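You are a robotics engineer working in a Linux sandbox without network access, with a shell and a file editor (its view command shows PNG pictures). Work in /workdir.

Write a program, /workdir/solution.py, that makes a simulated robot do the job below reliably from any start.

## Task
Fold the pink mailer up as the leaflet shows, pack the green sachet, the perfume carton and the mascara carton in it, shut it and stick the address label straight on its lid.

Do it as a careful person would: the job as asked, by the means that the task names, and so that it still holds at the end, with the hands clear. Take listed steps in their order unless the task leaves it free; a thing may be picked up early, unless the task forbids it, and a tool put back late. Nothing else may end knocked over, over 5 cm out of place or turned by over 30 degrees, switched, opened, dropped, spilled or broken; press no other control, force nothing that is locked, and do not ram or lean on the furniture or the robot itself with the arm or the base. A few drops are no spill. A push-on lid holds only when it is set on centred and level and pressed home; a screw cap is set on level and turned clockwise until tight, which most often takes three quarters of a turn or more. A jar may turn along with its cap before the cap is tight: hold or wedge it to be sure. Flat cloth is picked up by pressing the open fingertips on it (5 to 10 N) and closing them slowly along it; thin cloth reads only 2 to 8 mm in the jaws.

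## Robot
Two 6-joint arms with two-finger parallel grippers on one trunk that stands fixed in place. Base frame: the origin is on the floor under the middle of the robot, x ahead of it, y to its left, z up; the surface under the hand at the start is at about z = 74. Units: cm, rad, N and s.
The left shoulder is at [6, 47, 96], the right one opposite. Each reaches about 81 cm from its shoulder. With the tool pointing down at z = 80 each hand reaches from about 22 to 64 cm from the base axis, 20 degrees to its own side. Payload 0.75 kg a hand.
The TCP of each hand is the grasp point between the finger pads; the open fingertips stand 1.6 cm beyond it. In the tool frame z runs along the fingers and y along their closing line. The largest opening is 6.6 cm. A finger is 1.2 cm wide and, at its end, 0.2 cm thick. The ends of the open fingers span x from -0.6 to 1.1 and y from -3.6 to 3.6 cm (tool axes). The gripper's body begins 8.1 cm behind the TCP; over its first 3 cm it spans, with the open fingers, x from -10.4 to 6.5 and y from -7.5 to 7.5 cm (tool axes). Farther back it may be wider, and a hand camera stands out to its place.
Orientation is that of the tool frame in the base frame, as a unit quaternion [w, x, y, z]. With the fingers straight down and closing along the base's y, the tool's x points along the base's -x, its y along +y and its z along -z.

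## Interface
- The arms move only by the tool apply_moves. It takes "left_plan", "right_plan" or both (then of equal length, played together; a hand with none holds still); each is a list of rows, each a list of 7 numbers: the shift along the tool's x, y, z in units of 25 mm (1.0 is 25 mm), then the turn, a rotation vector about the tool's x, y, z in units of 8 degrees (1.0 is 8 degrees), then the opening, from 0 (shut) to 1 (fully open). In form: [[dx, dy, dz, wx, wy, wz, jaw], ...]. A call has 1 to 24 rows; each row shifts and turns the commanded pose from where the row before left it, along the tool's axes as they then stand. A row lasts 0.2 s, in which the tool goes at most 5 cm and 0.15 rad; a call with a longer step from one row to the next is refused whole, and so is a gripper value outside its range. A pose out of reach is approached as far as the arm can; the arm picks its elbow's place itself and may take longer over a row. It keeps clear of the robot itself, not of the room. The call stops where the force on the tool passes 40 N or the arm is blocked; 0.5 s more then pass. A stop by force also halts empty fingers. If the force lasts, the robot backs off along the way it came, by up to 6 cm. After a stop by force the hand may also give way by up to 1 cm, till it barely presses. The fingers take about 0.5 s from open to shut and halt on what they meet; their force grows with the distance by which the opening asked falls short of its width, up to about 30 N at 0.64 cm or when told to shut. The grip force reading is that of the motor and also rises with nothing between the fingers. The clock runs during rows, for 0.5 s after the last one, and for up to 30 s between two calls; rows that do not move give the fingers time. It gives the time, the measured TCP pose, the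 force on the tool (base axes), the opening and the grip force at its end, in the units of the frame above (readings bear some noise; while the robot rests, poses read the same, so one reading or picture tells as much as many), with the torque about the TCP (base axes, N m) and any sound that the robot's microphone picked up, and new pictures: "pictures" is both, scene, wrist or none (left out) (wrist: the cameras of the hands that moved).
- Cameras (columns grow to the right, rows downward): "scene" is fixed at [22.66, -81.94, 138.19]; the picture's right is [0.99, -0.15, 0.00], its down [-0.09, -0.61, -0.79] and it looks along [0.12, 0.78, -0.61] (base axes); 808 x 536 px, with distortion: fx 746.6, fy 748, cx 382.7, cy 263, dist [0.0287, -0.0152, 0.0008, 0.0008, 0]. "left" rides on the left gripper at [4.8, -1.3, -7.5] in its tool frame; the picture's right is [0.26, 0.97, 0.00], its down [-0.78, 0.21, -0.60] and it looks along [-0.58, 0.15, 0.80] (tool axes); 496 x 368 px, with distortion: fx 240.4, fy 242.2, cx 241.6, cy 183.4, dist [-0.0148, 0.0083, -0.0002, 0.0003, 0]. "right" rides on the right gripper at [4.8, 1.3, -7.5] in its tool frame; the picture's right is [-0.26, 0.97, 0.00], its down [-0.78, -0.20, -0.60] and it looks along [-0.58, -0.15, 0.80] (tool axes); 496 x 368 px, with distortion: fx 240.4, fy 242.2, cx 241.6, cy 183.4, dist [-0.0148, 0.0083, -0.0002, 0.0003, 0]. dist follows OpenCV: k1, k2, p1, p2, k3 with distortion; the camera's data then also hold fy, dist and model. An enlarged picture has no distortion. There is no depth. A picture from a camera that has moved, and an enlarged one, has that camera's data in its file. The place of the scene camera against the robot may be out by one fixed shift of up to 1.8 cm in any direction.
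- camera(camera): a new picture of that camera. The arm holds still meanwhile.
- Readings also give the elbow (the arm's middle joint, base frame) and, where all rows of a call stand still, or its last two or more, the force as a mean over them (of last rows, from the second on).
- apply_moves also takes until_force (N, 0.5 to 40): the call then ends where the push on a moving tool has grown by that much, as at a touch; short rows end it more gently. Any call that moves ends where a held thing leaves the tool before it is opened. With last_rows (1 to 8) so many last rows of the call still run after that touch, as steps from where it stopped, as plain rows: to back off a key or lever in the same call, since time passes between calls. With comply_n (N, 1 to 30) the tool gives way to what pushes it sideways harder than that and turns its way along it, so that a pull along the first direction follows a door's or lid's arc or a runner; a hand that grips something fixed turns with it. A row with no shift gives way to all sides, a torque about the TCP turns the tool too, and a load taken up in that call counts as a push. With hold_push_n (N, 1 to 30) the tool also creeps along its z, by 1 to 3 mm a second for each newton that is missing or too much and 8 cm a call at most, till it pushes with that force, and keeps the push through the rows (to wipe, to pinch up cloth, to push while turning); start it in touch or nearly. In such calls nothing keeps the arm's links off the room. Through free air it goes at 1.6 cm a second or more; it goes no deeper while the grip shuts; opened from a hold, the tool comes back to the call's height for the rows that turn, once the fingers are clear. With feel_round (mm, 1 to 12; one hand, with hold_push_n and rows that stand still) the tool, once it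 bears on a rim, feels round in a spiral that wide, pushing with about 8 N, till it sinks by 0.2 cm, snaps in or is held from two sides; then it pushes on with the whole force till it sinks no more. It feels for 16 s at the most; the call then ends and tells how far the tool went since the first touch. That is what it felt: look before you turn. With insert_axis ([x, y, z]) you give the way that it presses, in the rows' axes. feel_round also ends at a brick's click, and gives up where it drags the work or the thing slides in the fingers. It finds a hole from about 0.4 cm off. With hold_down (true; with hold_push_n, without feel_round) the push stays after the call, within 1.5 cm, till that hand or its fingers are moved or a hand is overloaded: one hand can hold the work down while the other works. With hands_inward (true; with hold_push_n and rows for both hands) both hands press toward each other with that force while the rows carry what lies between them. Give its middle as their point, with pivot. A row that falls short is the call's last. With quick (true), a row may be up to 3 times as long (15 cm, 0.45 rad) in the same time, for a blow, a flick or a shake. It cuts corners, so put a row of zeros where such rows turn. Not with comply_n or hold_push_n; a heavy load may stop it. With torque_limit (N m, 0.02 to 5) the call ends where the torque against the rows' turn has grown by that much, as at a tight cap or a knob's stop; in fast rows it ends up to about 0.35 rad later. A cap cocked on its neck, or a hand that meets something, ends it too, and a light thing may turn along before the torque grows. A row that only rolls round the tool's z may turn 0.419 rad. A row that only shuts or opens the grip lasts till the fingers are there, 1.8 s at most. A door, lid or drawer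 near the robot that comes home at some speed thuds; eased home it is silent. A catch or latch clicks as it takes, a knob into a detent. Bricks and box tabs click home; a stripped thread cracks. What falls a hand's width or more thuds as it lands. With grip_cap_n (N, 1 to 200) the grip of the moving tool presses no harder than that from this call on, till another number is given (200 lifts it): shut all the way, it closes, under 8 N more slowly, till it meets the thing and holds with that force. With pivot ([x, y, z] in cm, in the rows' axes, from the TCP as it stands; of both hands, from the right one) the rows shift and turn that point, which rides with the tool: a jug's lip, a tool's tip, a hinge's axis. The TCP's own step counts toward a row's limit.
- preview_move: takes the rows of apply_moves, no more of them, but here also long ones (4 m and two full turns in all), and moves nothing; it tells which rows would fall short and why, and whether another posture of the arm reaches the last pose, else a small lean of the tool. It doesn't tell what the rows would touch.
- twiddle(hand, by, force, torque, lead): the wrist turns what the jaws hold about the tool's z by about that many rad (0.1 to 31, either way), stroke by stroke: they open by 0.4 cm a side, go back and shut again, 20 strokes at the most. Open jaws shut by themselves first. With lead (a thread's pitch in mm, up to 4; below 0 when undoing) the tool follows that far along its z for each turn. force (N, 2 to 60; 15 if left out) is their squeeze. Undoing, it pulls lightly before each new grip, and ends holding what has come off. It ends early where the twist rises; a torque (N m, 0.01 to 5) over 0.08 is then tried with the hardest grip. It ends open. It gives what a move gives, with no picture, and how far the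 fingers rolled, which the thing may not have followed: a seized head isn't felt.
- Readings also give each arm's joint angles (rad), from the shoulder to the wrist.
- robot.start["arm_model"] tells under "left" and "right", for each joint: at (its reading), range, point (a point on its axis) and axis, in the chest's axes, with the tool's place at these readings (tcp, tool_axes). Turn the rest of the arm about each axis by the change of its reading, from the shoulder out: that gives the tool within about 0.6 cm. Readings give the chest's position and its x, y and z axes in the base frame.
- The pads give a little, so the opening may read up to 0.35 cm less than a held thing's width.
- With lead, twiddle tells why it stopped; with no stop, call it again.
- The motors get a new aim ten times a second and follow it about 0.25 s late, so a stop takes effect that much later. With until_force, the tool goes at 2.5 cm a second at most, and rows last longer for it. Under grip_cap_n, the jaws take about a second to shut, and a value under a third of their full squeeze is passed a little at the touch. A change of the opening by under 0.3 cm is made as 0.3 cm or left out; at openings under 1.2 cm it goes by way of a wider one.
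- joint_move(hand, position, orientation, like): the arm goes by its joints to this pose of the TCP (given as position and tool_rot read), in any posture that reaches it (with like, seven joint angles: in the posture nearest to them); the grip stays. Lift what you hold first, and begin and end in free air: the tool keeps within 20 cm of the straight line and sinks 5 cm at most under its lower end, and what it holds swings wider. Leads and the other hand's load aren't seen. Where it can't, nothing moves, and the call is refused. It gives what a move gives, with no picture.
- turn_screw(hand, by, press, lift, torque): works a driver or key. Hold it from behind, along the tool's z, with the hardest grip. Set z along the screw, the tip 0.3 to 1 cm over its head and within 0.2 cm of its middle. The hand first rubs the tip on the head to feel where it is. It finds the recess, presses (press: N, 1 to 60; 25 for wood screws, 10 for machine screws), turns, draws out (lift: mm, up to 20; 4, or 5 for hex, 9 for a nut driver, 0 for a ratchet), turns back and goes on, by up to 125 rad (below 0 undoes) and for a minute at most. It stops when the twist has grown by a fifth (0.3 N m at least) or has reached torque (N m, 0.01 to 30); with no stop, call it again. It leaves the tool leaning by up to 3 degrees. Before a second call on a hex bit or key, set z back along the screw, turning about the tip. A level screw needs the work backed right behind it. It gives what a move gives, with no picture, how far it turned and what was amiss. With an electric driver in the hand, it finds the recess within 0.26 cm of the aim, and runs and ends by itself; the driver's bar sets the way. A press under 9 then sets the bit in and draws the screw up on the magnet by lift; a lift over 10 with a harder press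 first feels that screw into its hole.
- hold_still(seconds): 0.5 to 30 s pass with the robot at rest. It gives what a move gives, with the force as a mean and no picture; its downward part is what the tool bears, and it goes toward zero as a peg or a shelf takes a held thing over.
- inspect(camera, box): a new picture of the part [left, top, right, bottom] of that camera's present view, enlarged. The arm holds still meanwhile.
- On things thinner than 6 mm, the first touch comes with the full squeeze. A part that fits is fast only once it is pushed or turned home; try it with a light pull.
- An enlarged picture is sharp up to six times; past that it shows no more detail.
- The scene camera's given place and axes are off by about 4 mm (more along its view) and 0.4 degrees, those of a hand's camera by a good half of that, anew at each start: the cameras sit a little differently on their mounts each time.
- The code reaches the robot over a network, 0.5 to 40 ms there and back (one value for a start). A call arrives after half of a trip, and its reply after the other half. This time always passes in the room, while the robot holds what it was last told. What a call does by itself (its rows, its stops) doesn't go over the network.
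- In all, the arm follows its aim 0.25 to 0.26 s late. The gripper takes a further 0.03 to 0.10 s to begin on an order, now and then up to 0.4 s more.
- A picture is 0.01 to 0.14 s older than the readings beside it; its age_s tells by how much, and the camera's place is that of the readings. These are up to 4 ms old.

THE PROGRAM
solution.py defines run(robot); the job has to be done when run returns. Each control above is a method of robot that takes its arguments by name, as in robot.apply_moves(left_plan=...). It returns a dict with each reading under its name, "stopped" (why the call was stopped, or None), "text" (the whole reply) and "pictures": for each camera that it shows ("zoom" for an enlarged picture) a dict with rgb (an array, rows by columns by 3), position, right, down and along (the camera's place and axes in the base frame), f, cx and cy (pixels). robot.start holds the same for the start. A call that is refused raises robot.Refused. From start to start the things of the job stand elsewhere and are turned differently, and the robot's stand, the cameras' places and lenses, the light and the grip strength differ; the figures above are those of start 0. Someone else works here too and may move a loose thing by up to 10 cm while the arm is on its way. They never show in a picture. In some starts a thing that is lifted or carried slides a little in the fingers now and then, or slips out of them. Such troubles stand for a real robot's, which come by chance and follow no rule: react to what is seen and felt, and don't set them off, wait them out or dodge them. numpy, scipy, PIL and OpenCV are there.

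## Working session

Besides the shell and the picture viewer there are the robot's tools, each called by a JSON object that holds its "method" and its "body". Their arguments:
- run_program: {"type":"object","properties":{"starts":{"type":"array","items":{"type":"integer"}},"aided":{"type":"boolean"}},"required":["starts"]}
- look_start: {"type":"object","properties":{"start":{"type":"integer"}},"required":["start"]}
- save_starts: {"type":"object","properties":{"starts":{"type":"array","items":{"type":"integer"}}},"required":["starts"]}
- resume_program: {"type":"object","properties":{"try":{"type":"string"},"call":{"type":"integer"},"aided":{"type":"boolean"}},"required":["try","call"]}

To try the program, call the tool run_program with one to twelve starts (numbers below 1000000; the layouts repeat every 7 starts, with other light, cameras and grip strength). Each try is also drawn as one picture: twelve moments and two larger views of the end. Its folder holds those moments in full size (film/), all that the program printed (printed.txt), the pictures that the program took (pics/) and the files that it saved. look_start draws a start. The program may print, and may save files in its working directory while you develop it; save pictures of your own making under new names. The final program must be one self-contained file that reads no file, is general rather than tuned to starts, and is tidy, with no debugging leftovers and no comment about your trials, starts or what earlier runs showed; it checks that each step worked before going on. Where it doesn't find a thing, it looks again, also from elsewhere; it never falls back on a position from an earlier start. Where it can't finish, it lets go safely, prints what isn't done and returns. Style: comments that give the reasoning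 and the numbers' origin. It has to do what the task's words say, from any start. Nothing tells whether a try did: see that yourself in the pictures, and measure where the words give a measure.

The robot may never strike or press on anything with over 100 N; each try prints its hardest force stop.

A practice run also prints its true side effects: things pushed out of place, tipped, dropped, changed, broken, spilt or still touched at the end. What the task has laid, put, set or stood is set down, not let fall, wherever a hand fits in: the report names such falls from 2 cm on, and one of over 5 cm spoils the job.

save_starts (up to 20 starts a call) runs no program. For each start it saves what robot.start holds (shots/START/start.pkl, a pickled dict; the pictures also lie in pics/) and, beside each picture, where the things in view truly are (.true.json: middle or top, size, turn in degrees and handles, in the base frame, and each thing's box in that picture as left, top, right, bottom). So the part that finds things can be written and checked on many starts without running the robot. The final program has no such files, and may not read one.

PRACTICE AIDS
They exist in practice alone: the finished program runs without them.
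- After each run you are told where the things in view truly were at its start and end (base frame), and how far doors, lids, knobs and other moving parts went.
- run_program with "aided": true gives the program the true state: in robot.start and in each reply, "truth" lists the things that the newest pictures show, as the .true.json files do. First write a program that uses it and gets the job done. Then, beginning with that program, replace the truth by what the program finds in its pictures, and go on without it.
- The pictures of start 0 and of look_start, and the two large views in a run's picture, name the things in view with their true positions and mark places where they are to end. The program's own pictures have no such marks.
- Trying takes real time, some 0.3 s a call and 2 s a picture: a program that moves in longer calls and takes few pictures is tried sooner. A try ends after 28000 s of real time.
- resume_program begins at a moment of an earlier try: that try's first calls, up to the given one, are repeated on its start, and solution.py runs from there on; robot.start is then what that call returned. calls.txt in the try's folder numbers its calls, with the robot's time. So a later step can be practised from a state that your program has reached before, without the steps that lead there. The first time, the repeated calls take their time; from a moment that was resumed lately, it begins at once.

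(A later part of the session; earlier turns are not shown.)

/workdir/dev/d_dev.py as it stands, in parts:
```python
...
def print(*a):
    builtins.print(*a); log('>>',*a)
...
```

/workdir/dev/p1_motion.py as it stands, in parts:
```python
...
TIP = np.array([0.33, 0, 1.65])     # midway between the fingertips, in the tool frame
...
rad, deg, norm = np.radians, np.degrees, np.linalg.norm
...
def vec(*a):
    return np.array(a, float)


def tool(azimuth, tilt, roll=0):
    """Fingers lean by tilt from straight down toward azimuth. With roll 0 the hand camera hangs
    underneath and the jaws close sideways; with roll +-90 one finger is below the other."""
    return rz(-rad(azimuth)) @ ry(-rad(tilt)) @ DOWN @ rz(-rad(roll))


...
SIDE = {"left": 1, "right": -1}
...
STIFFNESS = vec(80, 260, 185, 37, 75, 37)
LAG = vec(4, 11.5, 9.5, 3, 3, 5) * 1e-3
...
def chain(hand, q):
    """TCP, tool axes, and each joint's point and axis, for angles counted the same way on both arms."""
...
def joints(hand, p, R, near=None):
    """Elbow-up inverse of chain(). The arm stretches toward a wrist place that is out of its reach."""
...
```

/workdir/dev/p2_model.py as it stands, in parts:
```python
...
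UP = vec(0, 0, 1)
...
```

```bash
cd /workdir; grep -n -i -B2 -A12 "ridge" runs/051_start1/solution.py | tail -50 | cut -c1-200; tail -12 runs/051_start1/printed.txt | cut -c1-200; cat dev/p7_shut.py
```

```text
resume 0.07 sideR
135 294.6 r -1.2 8.9 9.1 F 4 -7 -3 w5.0/0; F=85 B?83 Lfe=89 Lbe?91 Lw=3 Ro=90 Rt=73 Ri=106 Rfe=90 Rbe=90 | 38.9 -0.1 2.2
136 295.8 r -1.2 9.0 9.0 F 4 -6 -3 w0.0/19;  | 38.9 -0.1 2.2
137 296.7 r -1.1 9.2 7.3 F 1 -1 2 w0.0/19;  | 38.9 -0.1 2.2
138 297.8 r -1.2 9.2 6.9 F -3 2 10 w0.0/19; Rt=76 Ri=103 | 39.0 -0.1 2.0
  !! ['heard: click, click']
139 298.9 r -1.2 9.1 6.9 F -0 0 18 w0.0/19; Rt=80 Ri=100 | 39.0 -0.1 2.0
140 300.1 r -1.2 9.3 6.8 F -1 -0 25 w0.0/19; F=88 | 38.8 -0.1 2.8
141 301.4 r -1.1 8.7 12.1 F -0 1 -3 w1.0/0; F?88 B?83 Lfe=89 Lbe?91 Lw=3 Ro=90 Rt=85 Ri=94 Rfe=90 Rbe=90 | 38.3 -0.6 3.5
143 307.6 F?88 B?83 Lfe=89 Lbe?91 Lw=3 Ro=90 Rt=85 Ri=94 Rfe=90 Rbe=90 | 38.3 -0.6 3.5
== mark x call 143 t 307.6


SHUTTING_PLACE = vec(35, 3, rad(-8))


def flap_way(rig, hand, folds, angle, jaw, beyond=0.0, step=1.5):
    p, R = locate({**folds, "flap": angle}, "flap", 23.9 + beyond, 2.5 + 0.3 * beyond)
    return rig.at(hand, p, R @ tool(162, 90, 90), jaw, push=(0, 0, -3 * (jaw == 0)), step=step)


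def grip_flap(rig, hand):
    at = partial(flap_way, rig, hand, rig.folds(hand), rig.folds(hand)["flap"])
    rig.plan({hand: [rig.at(hand, (3, 15, 24), (90, 30, 0), 1), at(1, 6, 4), at(1, step=2)],
              OTHER[hand]: [rig.at(OTHER[hand], (-2, 20, 16), (90, 50, 180), 1)]})
    rig.play()
    rig.plan({hand: [at(0.4), at(0)]})
    rig.pause(2)
    rig.look()
    check_pinch(rig, hand, 1, "the tuck flap")


def crease_flap(rig, hand):
    at = partial(flap_way, rig, hand, rig.folds(hand))
    rig.plan({hand: [at(angle, 0) for angle in (15, 30, 50, 70, 88, 105) if angle > rig.folds(hand)["flap"]]})
    rig.expect(hand, flap=105)
    rig.play(chunk=7)
    rig.call("hold_still", seconds=3)
    rig.plan({hand: [at(85, 0), at(58, 0), at(58, 0.5)]})
    rig.pause(1)
    rig.plan({hand: [at(58, 0.5, 6.5, 2), rig.at(hand, (-2, 19, 22), (90, 45, 90), 1), rig.at(hand, (6, 20, 18), (90, 55, 180), 1)]})
    rig.expect(hand, flap=56)
    rig.look()


def wing_way(rig, hand, folds, angle, width, clear=0.0, force=0.0, step=1.2):
    p, R = locate({**folds, "wing": angle}, "wing", 17.6, 8.18 + 3.8, HALF + clear)
    lean = locate(folds, "lid", 0, 0)[1] @ tool(ramp(angle, (60, 130), (125, 112)), 90, 270)
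    return rig.at(hand, p, lean, width / (2 * HALF_OPEN), 1, force * R[:, 2], step)


def squeeze_wing(rig, hand):
    folds = rig.folds(hand)
    at, start = partial(wing_way, rig, hand, folds), folds["wing"]
    first = at(start, 6.2, 2.2, step=3)
    rig.plan({hand: [first._replace(tip=first.tip - 7 * first.R[:, 2], step=4), first]})
    rig.play()
    angles = [start] + [angle for angle in (25, 45, 65, 90, 110, 130, 150) if angle > start]
    rig.plan({hand: [at(angle, ramp(angle, (100, 150), (6.2, 4)), force=2) for angle in angles]})
    rig.expect(hand, wing=150)
    rig.play(chunk=4)
    rig.plan({hand: [at(172, 0.8)._replace(jaw=0, push=-3 * UP)]})
    rig.pause(2)
    rig.expect(hand, wing=172)
    rig.look()
    check_pinch(rig, hand, 2, "the lid's wing")


def crease_lid(rig):
    folds = rig.folds("left")

    def held(hand, angle):
        return wing_way(rig, hand, {**folds, "lid": angle}, 172, 0.8)._replace(jaw=0, push=-4 * UP)

    rig.plan({hand: [held(hand, angle) for angle in (12, 24, 40, 56) if angle > folds["lid"]] for hand in HANDS})
    rig.expect("left", lid=56)
    rig.play(chunk=5)
    rig.call("hold_still", seconds=6)
    folds["lid"] = 33
    start = rig.belief.x[:3].copy()
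    for t in np.linspace(0.25, 1, 4):
        rig.expect_pose(start + (SHUTTING_PLACE - start) * t)
        rig.plan({hand: [held(hand, ramp(t, (0, 1), (56, 33)))._replace(step=2)] for hand in HANDS})
    rig.expect("left", lid=33)
    rig.play()
    for angle, width in ((150, 4), (120, 5.5), (90, 6.2)):
        rig.plan({hand: [wing_way(rig, hand, folds, angle, width)] for hand in HANDS})
        for hand in HANDS:
            rig.expect(hand, wing=angle)
        rig.play()
    rig.plan({hand: [rig.way[hand]._replace(tip=rig.way[hand].tip - 7 * rig.way[hand].R[:, 2], step=2)] for hand in HANDS})
    for hand in HANDS:
        rig.expect(hand, lid=27, wing=103)


def crease_top(rig):
    grip_flap(rig, "left")
    squeeze_wing(rig, "right")
    crease_flap(rig, "left")
    squeeze_wing(rig, "left")
    crease_lid(rig)


def shut_lid(rig, hand):
    folds, other = rig.folds(hand), OTHER[hand]

    def corner(lid, flap, clear=0.0, back=0.0, down=0.0, step=1.0):
        """One fingertip on the lid, the other on the flap."""
        a = locate({**folds, "lid": lid, "flap": flap}, "flap", 22.8 + 3.4, -1, HALF)[0]
        b = locate({**folds, "lid": lid}, "lid", 22.8 - 3, -1, HALF)[0]
        lean = ry(-np.arctan2(*(b - a)[[2, 0]])) @ tool(90, 20 + 3 * clear, 0)
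        return rig.at(hand, b - clear * lean[:, 2], lean, norm(b - a) / (2 * HALF_OPEN), 1, (back, 0, -down), step)

    def on_lid(lid, lean, width, down=0.0, clear=0.0, step=1.0):
        b = locate({**folds, "lid": lid}, "lid", 22.8 - 3, -1, HALF)[0]
        return rig.at(hand, b + clear * UP, ry(-rad(lean)) @ tool(90, 20, 0), width / (2 * HALF_OPEN), 1, (0, 0, -down), step)

    def stop(clear, force=0.0, v=0.0, step=3.0):
        return rig.at(other, (6.1 + clear, v + 2, 4 + 0.4 * v), (110, 62, 0), 0, push=(-force, 0, 0), step=step)

    rig.plan({other: [rig.at(other, (3, 19, 17), (90, 45, 0), 0), stop(2, v=12), stop(2), stop(0.2, step=1)],
              hand: [rig.at(hand, (-2, 14, 22), (90, 20, 0), 1)] + [corner(folds["lid"], folds["flap"], clear, step=3) for clear in (4, 0.5)]})
    rig.play()
    for lid, flap, back, down in ((42, 70, 0, 2), (48, 85, 2, 3), (52, 100, 5, 4), (55, 115, 7, 4), (62, 118, 7, 4), (70, 118, 7, 4)):
        rig.plan({hand: [corner(lid, flap, 0, back, down)], other: [stop(0.2, 0.7 * back)]})
        rig.expect(hand, lid=lid, flap=flap)
        rig.play()
    rig.plan({hand: [on_lid(71, 15, 5.5, 4)], other: [stop(0.2)]})
    rig.expect(hand, flap=100)
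    rig.play()
    for lid, down in ((80, 5), (88, 6), (92, 8)):
        rig.plan({hand: [on_lid(lid, 5, 6.6, down)]})
        rig.expect(hand, lid=lid, flap=90)
        rig.play()
    rig.call("hold_still", seconds=6)
    rig.plan({hand: [on_lid(90, 5, 6.6, 0, clear) for clear in (0, 2, 8)], other: [stop(2), stop(2, v=12)]})
```

```bash
cd /workdir/dev; cat p4b_things.py p8_goods.py
```

```text
BLOCK_TOP, FEEDER_TOP, LID_TOP = 2.4, 7.5, 6.5      # heights above the table
LABEL_LENGTH, LABEL_WIDTH, LABEL_OVERHANG = 8.5, 6.0, 2.8

# tint tells a good's colour from log(R / G) and log(B / G), which are (0.11, -0.16) on the wooden block.
# shapes lists how it may be met: (width between the jaws, length, height) and the level that it rises from.
Good = namedtuple("Good", "name tint shapes")
SACHET = Good("green sachet", lambda a, b: (a + 0.35 * b < -0.04) & (a < 0.03) & (b < -0.08) & (b > -0.45),
              [((0.5, 6, 6), BLOCK_TOP), ((6, 8, 0.6), BLOCK_TOP), ((6, 8, 0.6), 0)])
PERFUME = Good("perfume carton", lambda a, b: (b < -0.36) & (a > -0.02) & (a < 0.45),
               [((2.8, 7.5, 1.7), BLOCK_TOP), ((2.8, 7.5, 1.7), 0)])
MASCARA = Good("mascara carton", lambda a, b: (b - a > 0.3) & (a < -0.08),
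               [((2, 9, 1.7), BLOCK_TOP), ((2, 9, 1.7), 0)])
Sight = namedtuple("Sight", "top yaw size")        # middle of the upper face, direction of the width, shape


def good_evidence(view, good):
    """1 on the good's colour and -1 on wood and card. Grey counts little: it may be glare on the good itself."""
    log = np.log(cv2.GaussianBlur(view.tone, (0, 0), 0.7) + 0.04)
    a, b = log[..., 0] - log[..., 1], log[..., 2] - log[..., 1]
    ground = (np.hypot(a - 0.11, b + 0.16) < 0.08) | view.pink
    return np.where(good.tint(a, b), 1, np.where(ground, -1, -0.3)) * (view.tone.max(2) > 0.38)


def within_outline(view, image, corners):
    """The sum of an image over the silhouette of a convex body, and the number of pixels in that."""
    pixel, depth = view.project(corners)
    low, high = (np.clip(end, 0, image.shape[::-1]).astype(int) for end in (pixel.min(0), pixel.max(0) + 2))
    if depth.min() < 1 or (high <= low).any():
        return 0.0, 0
    mask = np.zeros((high - low)[::-1], np.uint8)
    cv2.fillConvexPoly(mask, cv2.convexHull(np.round((pixel - low) * 16).astype(np.int32)), 1, shift=4)
    return (image[low[1]:high[1], low[0]:high[0]] * mask).sum(), mask.sum()


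def locate_good(views, good, shapes=None):
    """Where a good lies, or None. The first view proposes places, and all views judge the silhouettes."""
    maps = [good_evidence(view, good) for view in views]
    _, _, stats, middles = cv2.connectedComponentsWithStats((maps[0] > 0).astype(np.uint8))
    blobs = [i for i in np.argsort(-stats[:, cv2.CC_STAT_AREA]) if i and stats[i, cv2.CC_STAT_AREA] > 40][:3]
    best, sight = 0, None
    for blob, (size, level) in product(blobs, shapes or good.shapes):
        box = np.array(list(product((-0.5, 0.5), (-0.5, 0.5), (0, 1)))) * size

        def sums(pose):
            corners = box @ rz(pose[2]).T + (*pose[:2], TABLE + level)
            return np.array([within_outline(view, image, corners) for view, image in zip(views, maps)])

        def merit(pose):
            return sums(pose)[:, 0].sum()

        x, y, _ = views[0].on_level(middles[blob], TABLE + level + 0.7 * size[2])[0]
        if not (19 < x < 66 and -60 < y < 25):      # the part of the table that the right hand reaches
            continue
        turns = [climb(merit, vec(x, y, yaw), (0.8,)) for yaw in rad(np.arange(-80, 90, 20))]
        score, pose = climb(merit, max(turns, key=lambda turn: turn[0])[1], (2, 1, 0.5, 0.25, 0.1))
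        agreement, area = sums(pose)[0]
        if score > best and agreement > 0.2 * area > 0:
            yaw = (pose[2] + np.pi / 2) % np.pi - np.pi / 2
            best, sight = score, Sight(vec(*pose[:2], TABLE + level + size[2]), yaw, size)
    return sight


def rectangle(near, far, half_width):
    return np.array([(near, -half_width, 0), (far, -half_width, 0), (far, half_width, 0), (near, half_width, 0)], float)


def fit_label(views, maps, level, border, start=None):
    """Share of a perfect match, and x, y, yaw of the label, from maps that are 1 on it and -1 on what it lies on.

    border is a rectangle of that ground round the label's middle."""
    label = rectangle(-LABEL_LENGTH / 2, LABEL_LENGTH / 2, LABEL_WIDTH / 2)
    if start is None:
        start = best_match(views, maps, level, [(border, -1), (label, 0.5)])[1]
    grid = np.array(list(product(np.arange(-7.1, 7.2, 0.2), np.arange(-5.1, 5.2, 0.2), [0])))
    on_label, on_border = (((grid >= shape.min(0)) & (grid <= shape.max(0))).all(1) for shape in (label, border))
    on_border &= ~on_label
    weight = np.where(on_label, 1.0, -1.0)[on_label | on_border]
    grid = grid[on_label | on_border]

    def seen(pose):
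        points = grid @ rz(pose[2]).T + (*pose[:2], TABLE + level)
        pixels = [view.project(points)[0][None] for view in views]
        return weight * np.mean([(view.sample(p, image) * view.inside(p))[0] for view, image, p in zip(views, maps, pixels)], axis=0)

    pose = climb(lambda pose: seen(pose).sum(), start, (1, 0.5, 0.25, 0.1))[1]
    return min(seen(pose)[weight > 0].mean(), seen(pose)[weight < 0].mean()), pose


def locate_label(view, fingers):
    """The label is a pale patch with the dark feeder on three sides; yaw points away from its free end."""
    bright = cv2.morphologyEx(view.tone.mean(2), cv2.MORPH_CLOSE, np.ones((5, 5), np.uint8))      # wipes out the print
    image = (np.clip((bright - 0.6) / 0.15, -1, 1) * ~fingers).astype(np.float32)
    border = rectangle(LABEL_OVERHANG + 0.4 - LABEL_LENGTH / 2, LABEL_LENGTH / 2 + 2, LABEL_WIDTH / 2 + 1.6)
    share, pose = fit_label([view], [image], FEEDER_TOP, border)
    return pose if share > 0.55 else None


def search(rig, hand, find, what):
    """Look down on the table on this hand's side from several places, until find(views) gives something."""
    for x, y, z in ((38, 42, 22), (46, 45, 24), (31, 45, 24), (38, 28, 26), (40, 56, 24)):
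        rig.plan({hand: [rig.at(hand, (x, y, z), (90, -12, 0), 1, frame=(TABLE * UP, np.eye(3)))]})
        found = find(rig.glance())
        if found is not None:
            return found
    raise Blocked(f"the {what} is not to be seen")


SACHET_HEIGHT, SACHET_BITE = 8.0, 1.5
CARTON_TILT = 13
GOODS_GRIP = 14     # N: firm for a few grams, and gentle on a thin carton


def bite_of(size):
    return SACHET_BITE if size[2] > 2 else max(size[2] - 0.45, 0.4)


def pick_up(rig, good):
    """Pinch a good across its width from above and lift it; gives its shape.

    Someone may move it meanwhile, so it is seen again from every height, last with the fingers beside it."""
    def find(views):
        return locate_good([views["right"], views["scene"]], good)

    def at(up, gap, step):
        lean = (90, 0, 0) if sight.size[2] > 2 else (-90, CARTON_TILT, 180)
        return rig.at("right", (0, 0, up), lean, min(gap / (2 * HALF_OPEN), 1), step=step, frame=(sight.top, rz(sight.yaw)))

    sight, stage = search(rig, "right", find, good.name), 0
    for _ in range(10):
        goal = (at(8, 6.6, 4), at(1.2, 6.6, 2), at(-bite_of(sight.size), sight.size[0] + 3, 0.8))[stage]
        rig.plan({"right": [goal]})
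        before, sight = sight, find(rig.glance())
        if sight is None and stage == 0:
            raise Blocked(f"lost sight of the {good.name}")
        sight = sight or before
        still = norm(sight.top - before.top) < 0.7 and abs(np.sin(sight.yaw - before.yaw)) < 0.2
        arrived = rig.pose("right")[0][2] < goal.tip[2] + 0.6
        if stage == 2 and still and arrived:
            break
        if stage == 2:
            rig.plan({"right": rise(rig, "right", 3)})
        stage = 2 if stage == 1 and still else 1
    else:
        raise Blocked(f"could not get the fingers round the {good.name}")
    rig.plan({"right": [goal._replace(jaw=0)]})
    rig.pause(5)
    rig.play(grip_cap_n=GOODS_GRIP)
    # The pads give by up to 0.35 cm, and the sachet's sealed rim is 0.3 cm thick.
    if not max(sight.size[0] - 0.6, 0.1) < rig.width("right") < sight.size[0] + 0.5:
        raise Blocked(f"the {good.name} is not squarely in the fingers")
    rig.plan({"right": [goal._replace(tip=vec(*goal.tip[:2], z), jaw=0, step=step) for z, step in ((goal.tip[2] + 2.5, 1), (TABLE + 15, 2.5))]})
    rig.play(carrying=True)
    return sight.size


def lay_sachet(rig):
    foot = vec(-0.7, -6.6, 2 * HALF)

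    def at(angle, tilt, width, up=0.0, back=0.0, step=1.0):
        """The lower finger bears the sachet's upper end, which has sunk by this angle."""
        lean = tool(88, tilt, 270)
        end = foot + rx(-rad(angle)) @ vec(0, 0.3, SACHET_HEIGHT) + vec(0, back, up + 0.3 * np.sin(rad(angle)))
        tip = end + ramp(angle, (40, 75), (SACHET_BITE, 1.2)) * lean[:, 2]
        return rig.at("right", tip, lean, width / (2 * HALF_OPEN), -1, step=step)

    def held(tilt, *place):
        return at(tilt, tilt, 0.6, *place)._replace(jaw=0)

    rig.plan({"right": [held(10, 8.5, 19, 3.5)]})
    rig.look(carrying=True)
    rig.plan({"right": [held(10, 8.5, 8, 3.5), held(20, 8.5, 2.5, 3), held(33, 2, 0.5, 2), held(33)]})
    rig.pause(1)
    rig.play(carrying=True)
    rig.plan({"right": [at(36, 33, 2.4)]})
    rig.pause(2)
    rig.plan({"right": [at(50, 28, 4), at(62, 22, 5), at(70, 17, 5.5), at(76, 15, 5.5), at(76, 15, 5.5, -0.2, 1.9, 0.4)]})
    rig.pause(2)
    rig.play(grip_cap_n=200)
    rig.plan({"right": [at(76, 10, 4.5, 2, 1.2), at(76, 10, 4.5, 10, 1.2, 2.5)]})


def lay_flat(rig, size, v, azimuth, under):
    def at(up, gap=0.0, down=0.0, step=1.0, out=0.0):
        place = 0.4 - 0.1 * out, v + out, 2 * HALF + under + size[2] - bite_of(size) + up
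        return rig.at("right", place, (azimuth, CARTON_TILT, 180), min(gap / (2 * HALF_OPEN), 1), push=(0, 0, -down), step=step)

    rig.plan({"right": [at(10, step=3.5, out=15)]})
    rig.look(carrying=True)
    rig.plan({"right": [at(8.5, step=3.5), at(1.5, step=2), at(0, down=2, step=0.6)]})
    rig.pause(1)
    rig.play(carrying=True)
    rig.plan({"right": [at(0, size[0] + 0.9)]})
    rig.pause(2)
    rig.plan({"right": [at(2, size[0] + 0.9), at(11, size[0] + 0.9, step=3)]})
    rig.play(grip_cap_n=200)


BERTHS = {SACHET.name: (-2, 0, 0), PERFUME.name: (3.1, 0, 0), MASCARA.name: (-3, 30, 0.6)}


def pack(rig, good):
    size = pick_up(rig, good)
    for _ in range(2):
        try:
            return lay_sachet(rig) if size[2] > 2 else lay_flat(rig, size, *BERTHS[good.name])
        except Blocked:
            if rig.jaw["right"] > 0 or rig.width("right") < 0.1:
                raise
            rig.plan({"right": rise(rig, "right", max(TABLE + 15 - rig.way["right"].tip[2], 1))})
            rig.play(carrying=True)
    rig.plan({"right": [rig.at("right", (0, 17, z), (90, 0, 0), 0, step=step) for z, step in ((15, 3), (0.6, 1))]})
    rig.play(until_force=6)
    raise Blocked(f"the {good.name} would not go in and was set down beside the box")


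def is_packed(rig, good):
    """Whether the hand's camera, from over the box, sees a good patch of the good's colour on its floor."""
    for place, lean in (((-0.5, 6, 13), (90, 0, 0)), ((-1.5, 0, 14), (20, 13, 180))):
        rig.plan({"right": [rig.at("right", (-2, 16, 15), lean, 1), rig.at("right", place, lean, 1)]})
        view = rig.glance()["right"]
        origin, axes = rig.frame()
        floor = origin + np.array(list(product(np.arange(-5, 5.1, 0.25), np.arange(-7.5, 7.6, 0.25), [1.2]))) @ axes.T
        pixel = view.project(floor)[0]
        seen = (view.sample(pixel[None], good_evidence(view, good).astype(np.float32))[0] > 0.5) & view.inside(pixel)
        if seen.sum() * 0.25 ** 2 > 3:
            return True
    return False


def pack_good(rig, good):
    for _ in range(4):
        try:
            pack(rig, good)
        except Blocked as stop:
            print(f"trouble with the {good.name}: {stop}")
            withdraw(rig, blocked=True)
        packed = is_packed(rig, good)
        withdraw(rig)
        if packed:
            return
    raise Unfinished(f"packing the {good.name}")


LABEL_BITE = 1.3
LABEL_PLACE = (0.1, -1.8)


def label_lean(slope):
    return ry(rad(slope)) @ tool(54, 90, 90)


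def holds_label(rig):
    """Paper reads as no opening at all, but it raises the motor's force by a third over that of empty jaws."""
    return rig.last["left_gripper_force"] > 1.14 * rig.empty_grip


def take_label(rig):
    def find(views):
        return locate_label(views["left"], rig.fingers)

    x, y, yaw = search(rig, "left", find, "address label")
    rig.plan({"left": [rig.at("left", (1, 3, FEEDER_TOP + 10), (90, -8, 0), 1, frame=(vec(x, y, TABLE), rz(yaw)))]})
    closer = find(rig.glance())
    x, y, yaw = (x, y, yaw) if closer is None else closer
    frame = vec(x, y, TABLE) - rz(yaw)[:, 0] * LABEL_LENGTH / 2, rz(yaw)

    def at(along, up, slope, width, step=1.5):
        return rig.at("left", (along, 0, FEEDER_TOP + up), label_lean(slope), width / (2 * HALF_OPEN), step=step, frame=frame)

    rig.plan({"left": [at(-0.5, 8, 42, 5, 4), at(-0.5, 0.1, 42, 5, 2)]})
    rig.play()
    rig.plan({"left": [at(LABEL_BITE, 0.1, 42, 5)]})
    rig.play()
    rig.plan({"left": [at(LABEL_BITE, 0.4, 42, width) for width in (3.5, 2, 1, 0)]})
    rig.pause(3)
    rig.play()
    if not holds_label(rig):
        raise Blocked("the fingers missed the label")
    rig.plan({"left": [at(along, up, slope, 0, 1) for along, up, slope in ((2, 2, 45), (3.5, 4.5, 50), (5, 7.5, 55), (5, 11, 45))]})
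    rig.play(carrying=True)
    if not holds_label(rig):
        raise Blocked("the label stayed on the feeder")


def stick_label(rig):
    u, v = LABEL_PLACE
    far = u + LABEL_LENGTH / 2

    def held(ahead, up, width=0.0, back=0.0, step=1.0):
        lean = label_lean(45)
        return rig.at("left", vec(far - ahead, v, LID_TOP + up) - back * lean[:, 2], lean, width / (2 * HALF_OPEN), step=step)

    def dab(strip, across, up, force=0.0, step=1.5):
        place = far - (strip + 0.5) * LABEL_LENGTH / 3, across - v, LID_TOP + up
        return rig.at("right", place, (100, 35, 90), 0, push=(0, 0, -force), step=step)

    take_label(rig)
    rig.plan({"left": [held(4.7, 11, step=3), held(4.7, 8.5, step=2)]})
    rig.look(carrying=True)
    rig.plan({"left": [held(4.7, 6.8), held(4.7, 5.4), held(5.7, 4), held(6.4, 2.5)], "right": [dab(-0.1, 14, 8, step=4)]})
    rig.play()
    rig.plan({"right": [dab(-0.1, 3, 6, step=4), dab(-0.1, 0, 1.5), dab(-0.1, 0, 0, 7, 0.5)]})
    rig.pause(2)
    rig.play()
    rig.plan({"left": [held(6.4, 2.7, 1.4)]})
    rig.pause(3)
    rig.plan({"left": [held(ahead, up, 1.4, step=0.6) for ahead, up in ((7.8, 2.3), (9.5, 2), (10.5, 3))]})
    rig.play(chunk=4)
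    rig.plan({"left": [held(6, 5, 1.4, 12, 3)]})
    for strip, across in product((0, 1, 2), (-1.7, 1.7)):
        rig.plan({"right": rise(rig, "right", 1.2)[:1] + [dab(strip, across, 1.2, step=2), dab(strip, across, 0, 7, 0.6)]})
        rig.pause(2)
    rig.plan({"right": [dab(2, 1.7, 2), dab(2, 3, 9, step=3)]})
    rig.play()


def label_on_lid(rig):
    """The label's u, v and turn on the lid as the parked hands' cameras see it, or None."""
    views = [view for view in rig.views().values() if view.hand]
    maps = [(np.where(view.pink, -1, 1) * (view.tone.max(2) > 0.5)).astype(np.float32) for view in views]
    origin, axes = rig.frame()
    start = vec(*(origin + axes @ (*LABEL_PLACE, 0))[:2], rig.belief.x[2])
    share, pose = fit_label(views, maps, LID_TOP, rectangle(-5, 5, 5), start)
    return vec(*((vec(*pose[:2], TABLE) - origin) @ axes)[:2], deg(pose[2] - start[2])) if share > 0.3 else None
```

```bash
cd /workdir/dev; cat > t21.py <<'E'
for f in ('p1_motion','p2_model'): exec(open(f+'.py').read())
def show(name,hand,box,place,lean):
    s=SIDE[hand]; M=np.diag([1,s,1]); R=M@tool(*lean)@M; tip=vec(box[0]+place[0],box[1]+s*place[1],74.3)
    q=joints(hand,tip-R@TIP,R); p,R,pts,ax=chain(hand,q)
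    J=np.r_[np.cross(ax,(p-pts)/100).T,ax.T]; G=np.linalg.inv(J.T)[:3]
    fr=LAG*STIFFNESS
    worst=max(norm(G@(fr*np.array(sg))) for sg in product((1,-1),repeat=6))
    C=J[:3]@np.diag(1/STIFFNESS)@J[:3].T*100
    print(name,np.round(deg(q)),'worst friction N %.1f'%worst,'gain',np.round(norm(G,axis=0),1),'compliance cm/N',np.round(np.diag(C),2), 'rail low %.1f'%min((R@vec(x,y,-7.5)+p)[2]-74 for x in(-3.6,2.5) for y in(-7.5,7.5)))
b=(38.5,1)
show('crease_front','right',b,(4.5,-.5),(95,44,90))
show('alt','right',b,(4.5,0),(110,35,90))
show('alt2','right',b,(4.5,0),(125,35,90))
show('raise_front','right',b,(2,7.6),(85,43,90))
show('wing','right',b,(17,3),(80,40,90))
show('floor','right',b,(-1,2.6),(88,19,270))
show('floor','left',b,(-1,2.6),(88,19,270))
show('back','right',b,(0,-3),(10,41,-90))
E
python t21.py; for s in 0 3 5 6; do grep -h "^crease\|lift_edge<crease_front\|pry<lift_edge" ../runs/063_start$s/log.txt | head -12 | cut -c1-130; echo; done; grep -i "hardest\|force stop" ../runs/063_start*/printed.txt | head
```

```text
crease_front [ 41.  54.  75.  62.  40. -10.] worst friction N 22.4 gain [2.  3.7 6.3 4.  2.2 5.3] compliance cm/N [0.38 0.23 0.21] rail low 1.7
alt [41. 59. 59. 41. 55. -1.] worst friction N 28.4 gain [1.8 4.4 8.2 2.  3.6 3.9] compliance cm/N [0.37 0.26 0.21] rail low 3.5
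alt2 [41. 68. 41. 37. 72. -7.] worst friction N 44.2 gain [ 1.7  6.6 12.9  1.4  5.5  4.5] compliance cm/N [0.36 0.27 0.22] rail low 3.5
raise_front [ 37.  42. 102.  83.  30. -31.] worst friction N 17.3 gain [2.4 3.3 4.6 5.9 1.4 6.5] compliance cm/N [0.3  0.21 0.16] rail low 1.9
wing [33. 64. 51. 43. 44. 17.] worst friction N 34.0 gain [1.8 5.1 9.8 3.8 4.  5.4] compliance cm/N [0.33 0.36 0.26] rail low 2.5
floor [  51.   45.   82.   18.   39. -140.] worst friction N 20.1 gain [2.  3.5 5.7 1.5 3.4 3. ] compliance cm/N [0.34 0.22 0.16] rail low 6.5
floor [-50.  43.  87. -20.  37. 143.] worst friction N 19.2 gain [2.1 3.4 5.4 1.7 3.3 3.2] compliance cm/N [0.32 0.21 0.15] rail low 6.5
back [ 69.  55.  71. -54.  44.   6.] worst friction N 23.4 gain [1.9 3.8 6.6 3.2 2.6 4.6] compliance cm/N [0.37 0.24 0.21] rail low 2.3
12 44 lift_edge<crease_front l -9.9 3.0 4.7 F -2 4 2 w6.6/0; r 4.4 -0.5 2.7 F -6 6 2 w0.0/24;  | 38.3 1.6 -0.2
13 46 pry<lift_edge l -10.1 3.5 0.1 F -4 5 5 w6.6/0; r 4.4 -0.6 0.2 F -7 8 22 w0.0/24;  | 38.4 1.7 -0.1
14 49 pry<lift_edge l -8.2 2.9 1.6 F -0 -0 2 w6.6/0; r 4.4 -0.6 0.3 F 3 -3 -1 w0.0/24;  | 38.5 1.7 -0.2
17 60 lift_edge<crease_front l -10.0 3.4 3.9 F -1 1 1 w6.6/0; r 4.3 -0.5 3.3 F -6 7 2 w0.0/23;  | 38.4 1.1 -0.2
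18 62 pry<lift_edge l -10.2 3.8 0.2 F -4 8 14 w6.6/0; r 4.1 -0.4 0.1 F -3 3 18 w0.0/23;  | 38.4 1.1 -0.0
19 64 pry<lift_edge l -8.5 3.7 0.3 F -14 0 -6 w6.6/0; r 4.1 -0.4 0.2 F 6 3 17 w0.0/24;  | 38.4 1.1 -0.1
20 66 pry<lift_edge l -7.9 3.8 2.5 F -13 2 -5 w6.6/1; r 4.2 -0.4 0.2 F 5 2 17 w0.0/24; F=22 | 38.5 1.1 -0.6
21 69 lift_edge<crease_front l -9.7 3.3 5.3 F 3 -5 -3 w6.6/0; r 4.1 -0.4 2.6 F 6 -5 -4 w0.0/23; F=6 | 38.5 1.1 -0.6
24 81 pry<lift_edge l 17.0 12.4 1.3 F -16 11 20 w6.6/0; r 16.8 3.3 0.0 F 2 -1 15 w0.0/23;  | 38.6 1.1 -0.4
25 84 pry<lift_edge l 17.3 10.9 1.4 F 7 11 -3 w6.6/0; r 16.8 2.9 0.1 F 1 8 17 w0.0/24;  | 38.7 1.5 -1.0
26 86 pry<lift_edge l 17.4 10.4 3.4 F -5 15 2 w6.6/0; r 16.8 3.0 0.1 F -1 5 16 w0.0/23; Lw=23 | 38.7 1.5 -1.1
27 86 pry<lift_edge l 17.5 10.2 3.6 F -10 18 5 w6.6/1; Lw=25 | 38.7 1.6 -1.5

9 31 lift_edge<crease_front l -9.7 2.9 4.7 F -3 7 2 w6.6/0; r 4.5 -0.6 3.0 F -7 5 4 w0.0/15;  | 38.9 0.8 1.5
10 33 pry<lift_edge l -9.7 3.1 0.3 F -2 2 6 w6.6/0; r 4.4 -0.5 0.2 F 2 -1 17 w0.0/15;  | 38.9 0.8 1.5
11 34 pry<lift_edge l -8.5 3.3 0.3 F 0 1 1 w6.6/0; r 4.3 -0.6 0.2 F 1 0 2 w0.0/15;  | 39.0 0.8 1.4
14 46 lift_edge<crease_front l -10.1 2.7 4.6 F -2 7 2 w6.6/0; r 4.3 -0.5 3.2 F -5 5 2 w0.0/17;  | 38.9 0.4 1.3
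15 48 pry<lift_edge l -9.9 3.0 0.3 F -1 0 7 w6.6/0; r 4.2 -0.5 0.1 F 0 0 16 w0.0/17;  | 38.9 0.4 1.3
16 50 pry<lift_edge l -8.4 3.4 0.7 F -15 2 -6 w6.6/0; r 4.3 -0.5 0.2 F 9 0 16 w0.0/17; F=4 | 39.0 0.4 1.0
17 52 pry<lift_edge l -7.7 3.3 3.3 F -12 3 -3 w6.6/0; r 4.3 -0.4 0.1 F 7 2 15 w0.0/16; F=28 | 39.0 0.3 1.1
18 55 lift_edge<crease_front l -9.6 3.0 5.8 F 2 -4 -4 w6.6/0; r 4.1 -0.4 2.6 F 6 -5 -5 w0.0/17; F=9 | 38.9 0.2 1.1
21 67 pry<lift_edge l 17.0 11.8 1.4 F -9 6 11 w6.6/0; r 17.1 3.2 0.0 F -1 -0 15 w0.0/16;  | 39.0 0.3 1.1
22 69 pry<lift_edge l 17.2 10.6 1.6 F -1 15 -3 w6.6/0; r 17.0 3.0 0.1 F 4 6 14 w0.0/17; Lw=2 | 39.0 0.4 0.8
23 71 pry<lift_edge l 14.6 5.4 5.1 F -6 3 -0 w6.6/0; r 16.9 2.8 0.1 F 2 3 13 w0.0/16; Lw=0 | 38.9 0.7 0.5
24 72 pry<lift_edge l 14.9 5.2 5.2 F -8 5 1 w6.6/0;  | 38.9 0.7 0.5

10 34 lift_edge<crease_front l -9.8 2.9 4.8 F -0 1 2 w6.6/0; r 4.5 -0.5 3.2 F -7 5 3 w0.0/25;  | 38.0 1.1 -1.7
11 36 pry<lift_edge l -9.9 3.3 0.3 F -1 2 3 w6.6/0; r 4.3 -0.5 0.1 F -6 5 19 w0.0/26;  | 38.1 1.2 -1.8
12 38 pry<lift_edge l -8.3 3.7 0.6 F -15 5 -5 w6.6/2; r 4.3 -0.5 0.2 F 6 4 19 w0.0/26; F=3 | 38.1 1.2 -2.0
13 40 pry<lift_edge l -7.7 3.7 3.1 F -13 6 -2 w6.6/1; r 4.3 -0.5 0.2 F 5 2 18 w0.0/26; F=27 | 38.1 1.2 -2.0
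14 41 lift_edge<crease_front l -7.6 3.9 3.1 F -3 4 -1 w6.6/0; r 4.4 -0.6 0.2 F 3 -2 0 w0.0/26; F=8 | 38.3 1.2 -1.7
18 56 pry<lift_edge l 17.2 11.3 1.3 F -13 9 10 w6.6/1; r 16.8 3.3 0.0 F -4 3 16 w0.0/26;  | 38.2 0.5 -1.3
19 58 pry<lift_edge l 17.7 10.5 1.8 F 2 14 -3 w6.6/1; r 17.0 3.3 0.1 F -5 14 17 w0.0/26; Lw=3 | 38.4 0.8 -2.2
20 60 pry<lift_edge l 17.9 8.2 5.9 F -2 11 7 w6.6/1; r 17.1 3.2 0.1 F -5 9 18 w0.0/26; Lw=55 | 38.5 0.9 -3.0
21 61 pry<lift_edge l 17.8 7.0 6.6 F -3 10 9 w6.6/0; Lw=70 | 38.5 0.9 -3.0
88 251 pry<lift_edge l -1.7 2.2 0.2 F -0 -0 18 w0.0/26; r -0.4 20.6 0.9 F -2 2 4 w6.6/0;  | 39.3 0.5 1.2
89 253 pry<lift_edge l -1.6 2.3 0.2 F -2 12 17 w0.0/26; r -0.1 19.0 2.4 F -2 17 -2 w6.6/2; Rt=5 Ri=6 | 39.4 0.6 2.1
90 255 pry<lift_edge l -1.8 1.9 0.1 F -0 4 15 w0.0/26; r -1.2 16.1 5.4 F -0 0 -5 w6.6/0; Rt=0 Ri=0 | 39.3 0.3 2.3

9 31 lift_edge<crease_front l -10.0 3.0 4.5 F -2 5 3 w6.5/0; r 4.4 -0.4 2.8 F -5 6 3 w0.0/25;  | 38.2 1.3 -1.4
10 34 pry<lift_edge l -9.8 3.1 0.4 F -4 4 7 w6.6/1; r 4.3 -0.5 0.3 F -6 5 20 w0.0/24;  | 38.2 1.3 -1.4
11 35 pry<lift_edge l -8.5 3.4 0.3 F 2 -4 6 w6.6/1; r 4.4 -0.5 0.3 F 2 -1 -1 w0.0/24;  | 38.3 1.3 -1.6
14 46 lift_edge<crease_front l -10.2 3.3 4.3 F -3 7 4 w6.5/0; r 4.4 -0.5 3.3 F -6 5 3 w0.0/26;  | 38.2 0.8 -1.7
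15 49 pry<lift_edge l -10.0 3.2 0.3 F -3 4 6 w6.5/0; r 4.2 -0.4 0.2 F -3 4 20 w0.0/26;  | 38.2 0.9 -1.7
16 51 pry<lift_edge l -8.3 3.5 0.8 F -14 1 -6 w6.6/2; r 4.2 -0.4 0.2 F 4 2 18 w0.0/26; F=5 | 38.3 0.9 -2.1
17 53 pry<lift_edge l -7.7 3.5 3.2 F -12 3 -4 w6.6/2; r 4.3 -0.3 0.2 F 4 3 18 w0.0/26; F=28 | 38.3 0.9 -2.3
18 55 lift_edge<crease_front l -9.8 3.0 5.8 F 2 -4 -3 w6.5/0; r 4.2 -0.3 2.6 F 6 -6 -6 w0.0/26; F=8 | 38.3 0.8 -2.1
21 68 pry<lift_edge l 17.0 12.1 1.4 F -12 9 11 w6.6/1; r 16.8 3.2 0.1 F 1 0 18 w0.0/24;  | 38.3 0.8 -2.1
22 70 pry<lift_edge l 17.0 10.6 1.5 F 3 12 -5 w6.6/2; r 16.8 3.0 0.1 F -3 10 18 w0.0/24;  | 38.4 0.9 -2.1
23 72 pry<lift_edge l 14.5 5.3 4.7 F -4 3 -2 w6.5/0; r 16.9 2.9 0.1 F 4 2 15 w0.0/24;  | 38.4 1.0 -2.4
24 73 pry<lift_edge l 14.9 5.3 5.1 F -9 7 1 w6.5/0; r 16.9 2.9 0.1 F 3 2 16 w0.0/24;  | 38.4 1.0 -2.4
```

```bash
cd /workdir/dev; cat > t21.py <<'E'
for f in ('p1_motion','p2_model'): exec(open(f+'.py').read())
def show(name,hand,box,place,lean,br,D=15):
    s=SIDE[hand]; M=np.diag([1,s,1]); R=M@tool(*lean)@M; tip=vec(box[0]+place[0],box[1]+s*place[1],74.3)
    q=joints(hand,tip-R@TIP,R); p,R,pts,ax=chain(hand,q)
    J=np.r_[np.cross(ax,(p-pts)/100).T,ax.T]; G=np.linalg.inv(J.T)[:3]; Jt=np.cross(ax,(tip-pts)/100)
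    fr=LAG*STIFFNESS; b=vec(*br,0)*(1,s,1); F=b-D*UP
    out=[norm(F0+G@(fr*np.sign(Jt@d))) for F0,d in((-D*UP,-UP),(F,b),(F,-b))]
    print(f'{name:14s}',np.round(out),np.round(G@(fr*np.sign(Jt@b))), np.round(Jt@b,1))
b=(38.5,1)
show('crease_front','right',b,(4.5,-.5),(95,44,90),(-10,0))
show('crease_front','right',b,(4.5,-.5),(95,44,90),(-7.8,0),13)
show('crease_front','right',b,(4.5,-.5),(85,44,90),(-7.8,0),13)
show('alt','right',b,(4.5,0),(110,35,90),(-10,0))
show('raise_front','right',b,(2,7.6),(85,43,90),(-10,0))
show('wing','right',b,(17,3),(80,40,90),(0,-10))
show('floor','right',b,(-1,2.6),(88,19,270),(0,-10))
show('floor','left',b,(-1,2.6),(88,19,270),(0,-10))
E
python t21.py
```

```text
crease_front   [21. 23. 14.] [-1. -0. -5.] [ 4.8  1.6  2.6 -0.1  2.1  0. ]
crease_front   [19. 20. 11.] [-1. -0. -5.] [ 3.8  1.3  2.  -0.1  1.7  0. ]
crease_front   [19. 21.  9.] [-2. -2. -6.] [ 3.8  1.2  2.  -0.2  1.6 -0. ]
alt            [21. 23. 13.] [-2. -1. -5.] [4.8 1.6 2.4 0.5 2.  0. ]
raise_front    [22. 25. 11.] [-2. -1. -7.] [ 4.   1.7  3.2 -0.6  1.8 -0. ]
wing           [20. 16. 21.] [2. 2. 5.] [ 5.  -1.2 -1.6  1.2 -0.1  0. ]
floor          [20. 14. 22.] [0. 1. 5.] [ 3.2 -1.7 -3.   1.  -1.3 -0. ]
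floor          [20. 14. 22.] [ 0. -1.  5.] [-3.2 -1.7 -3.  -1.  -1.2  0. ]
```

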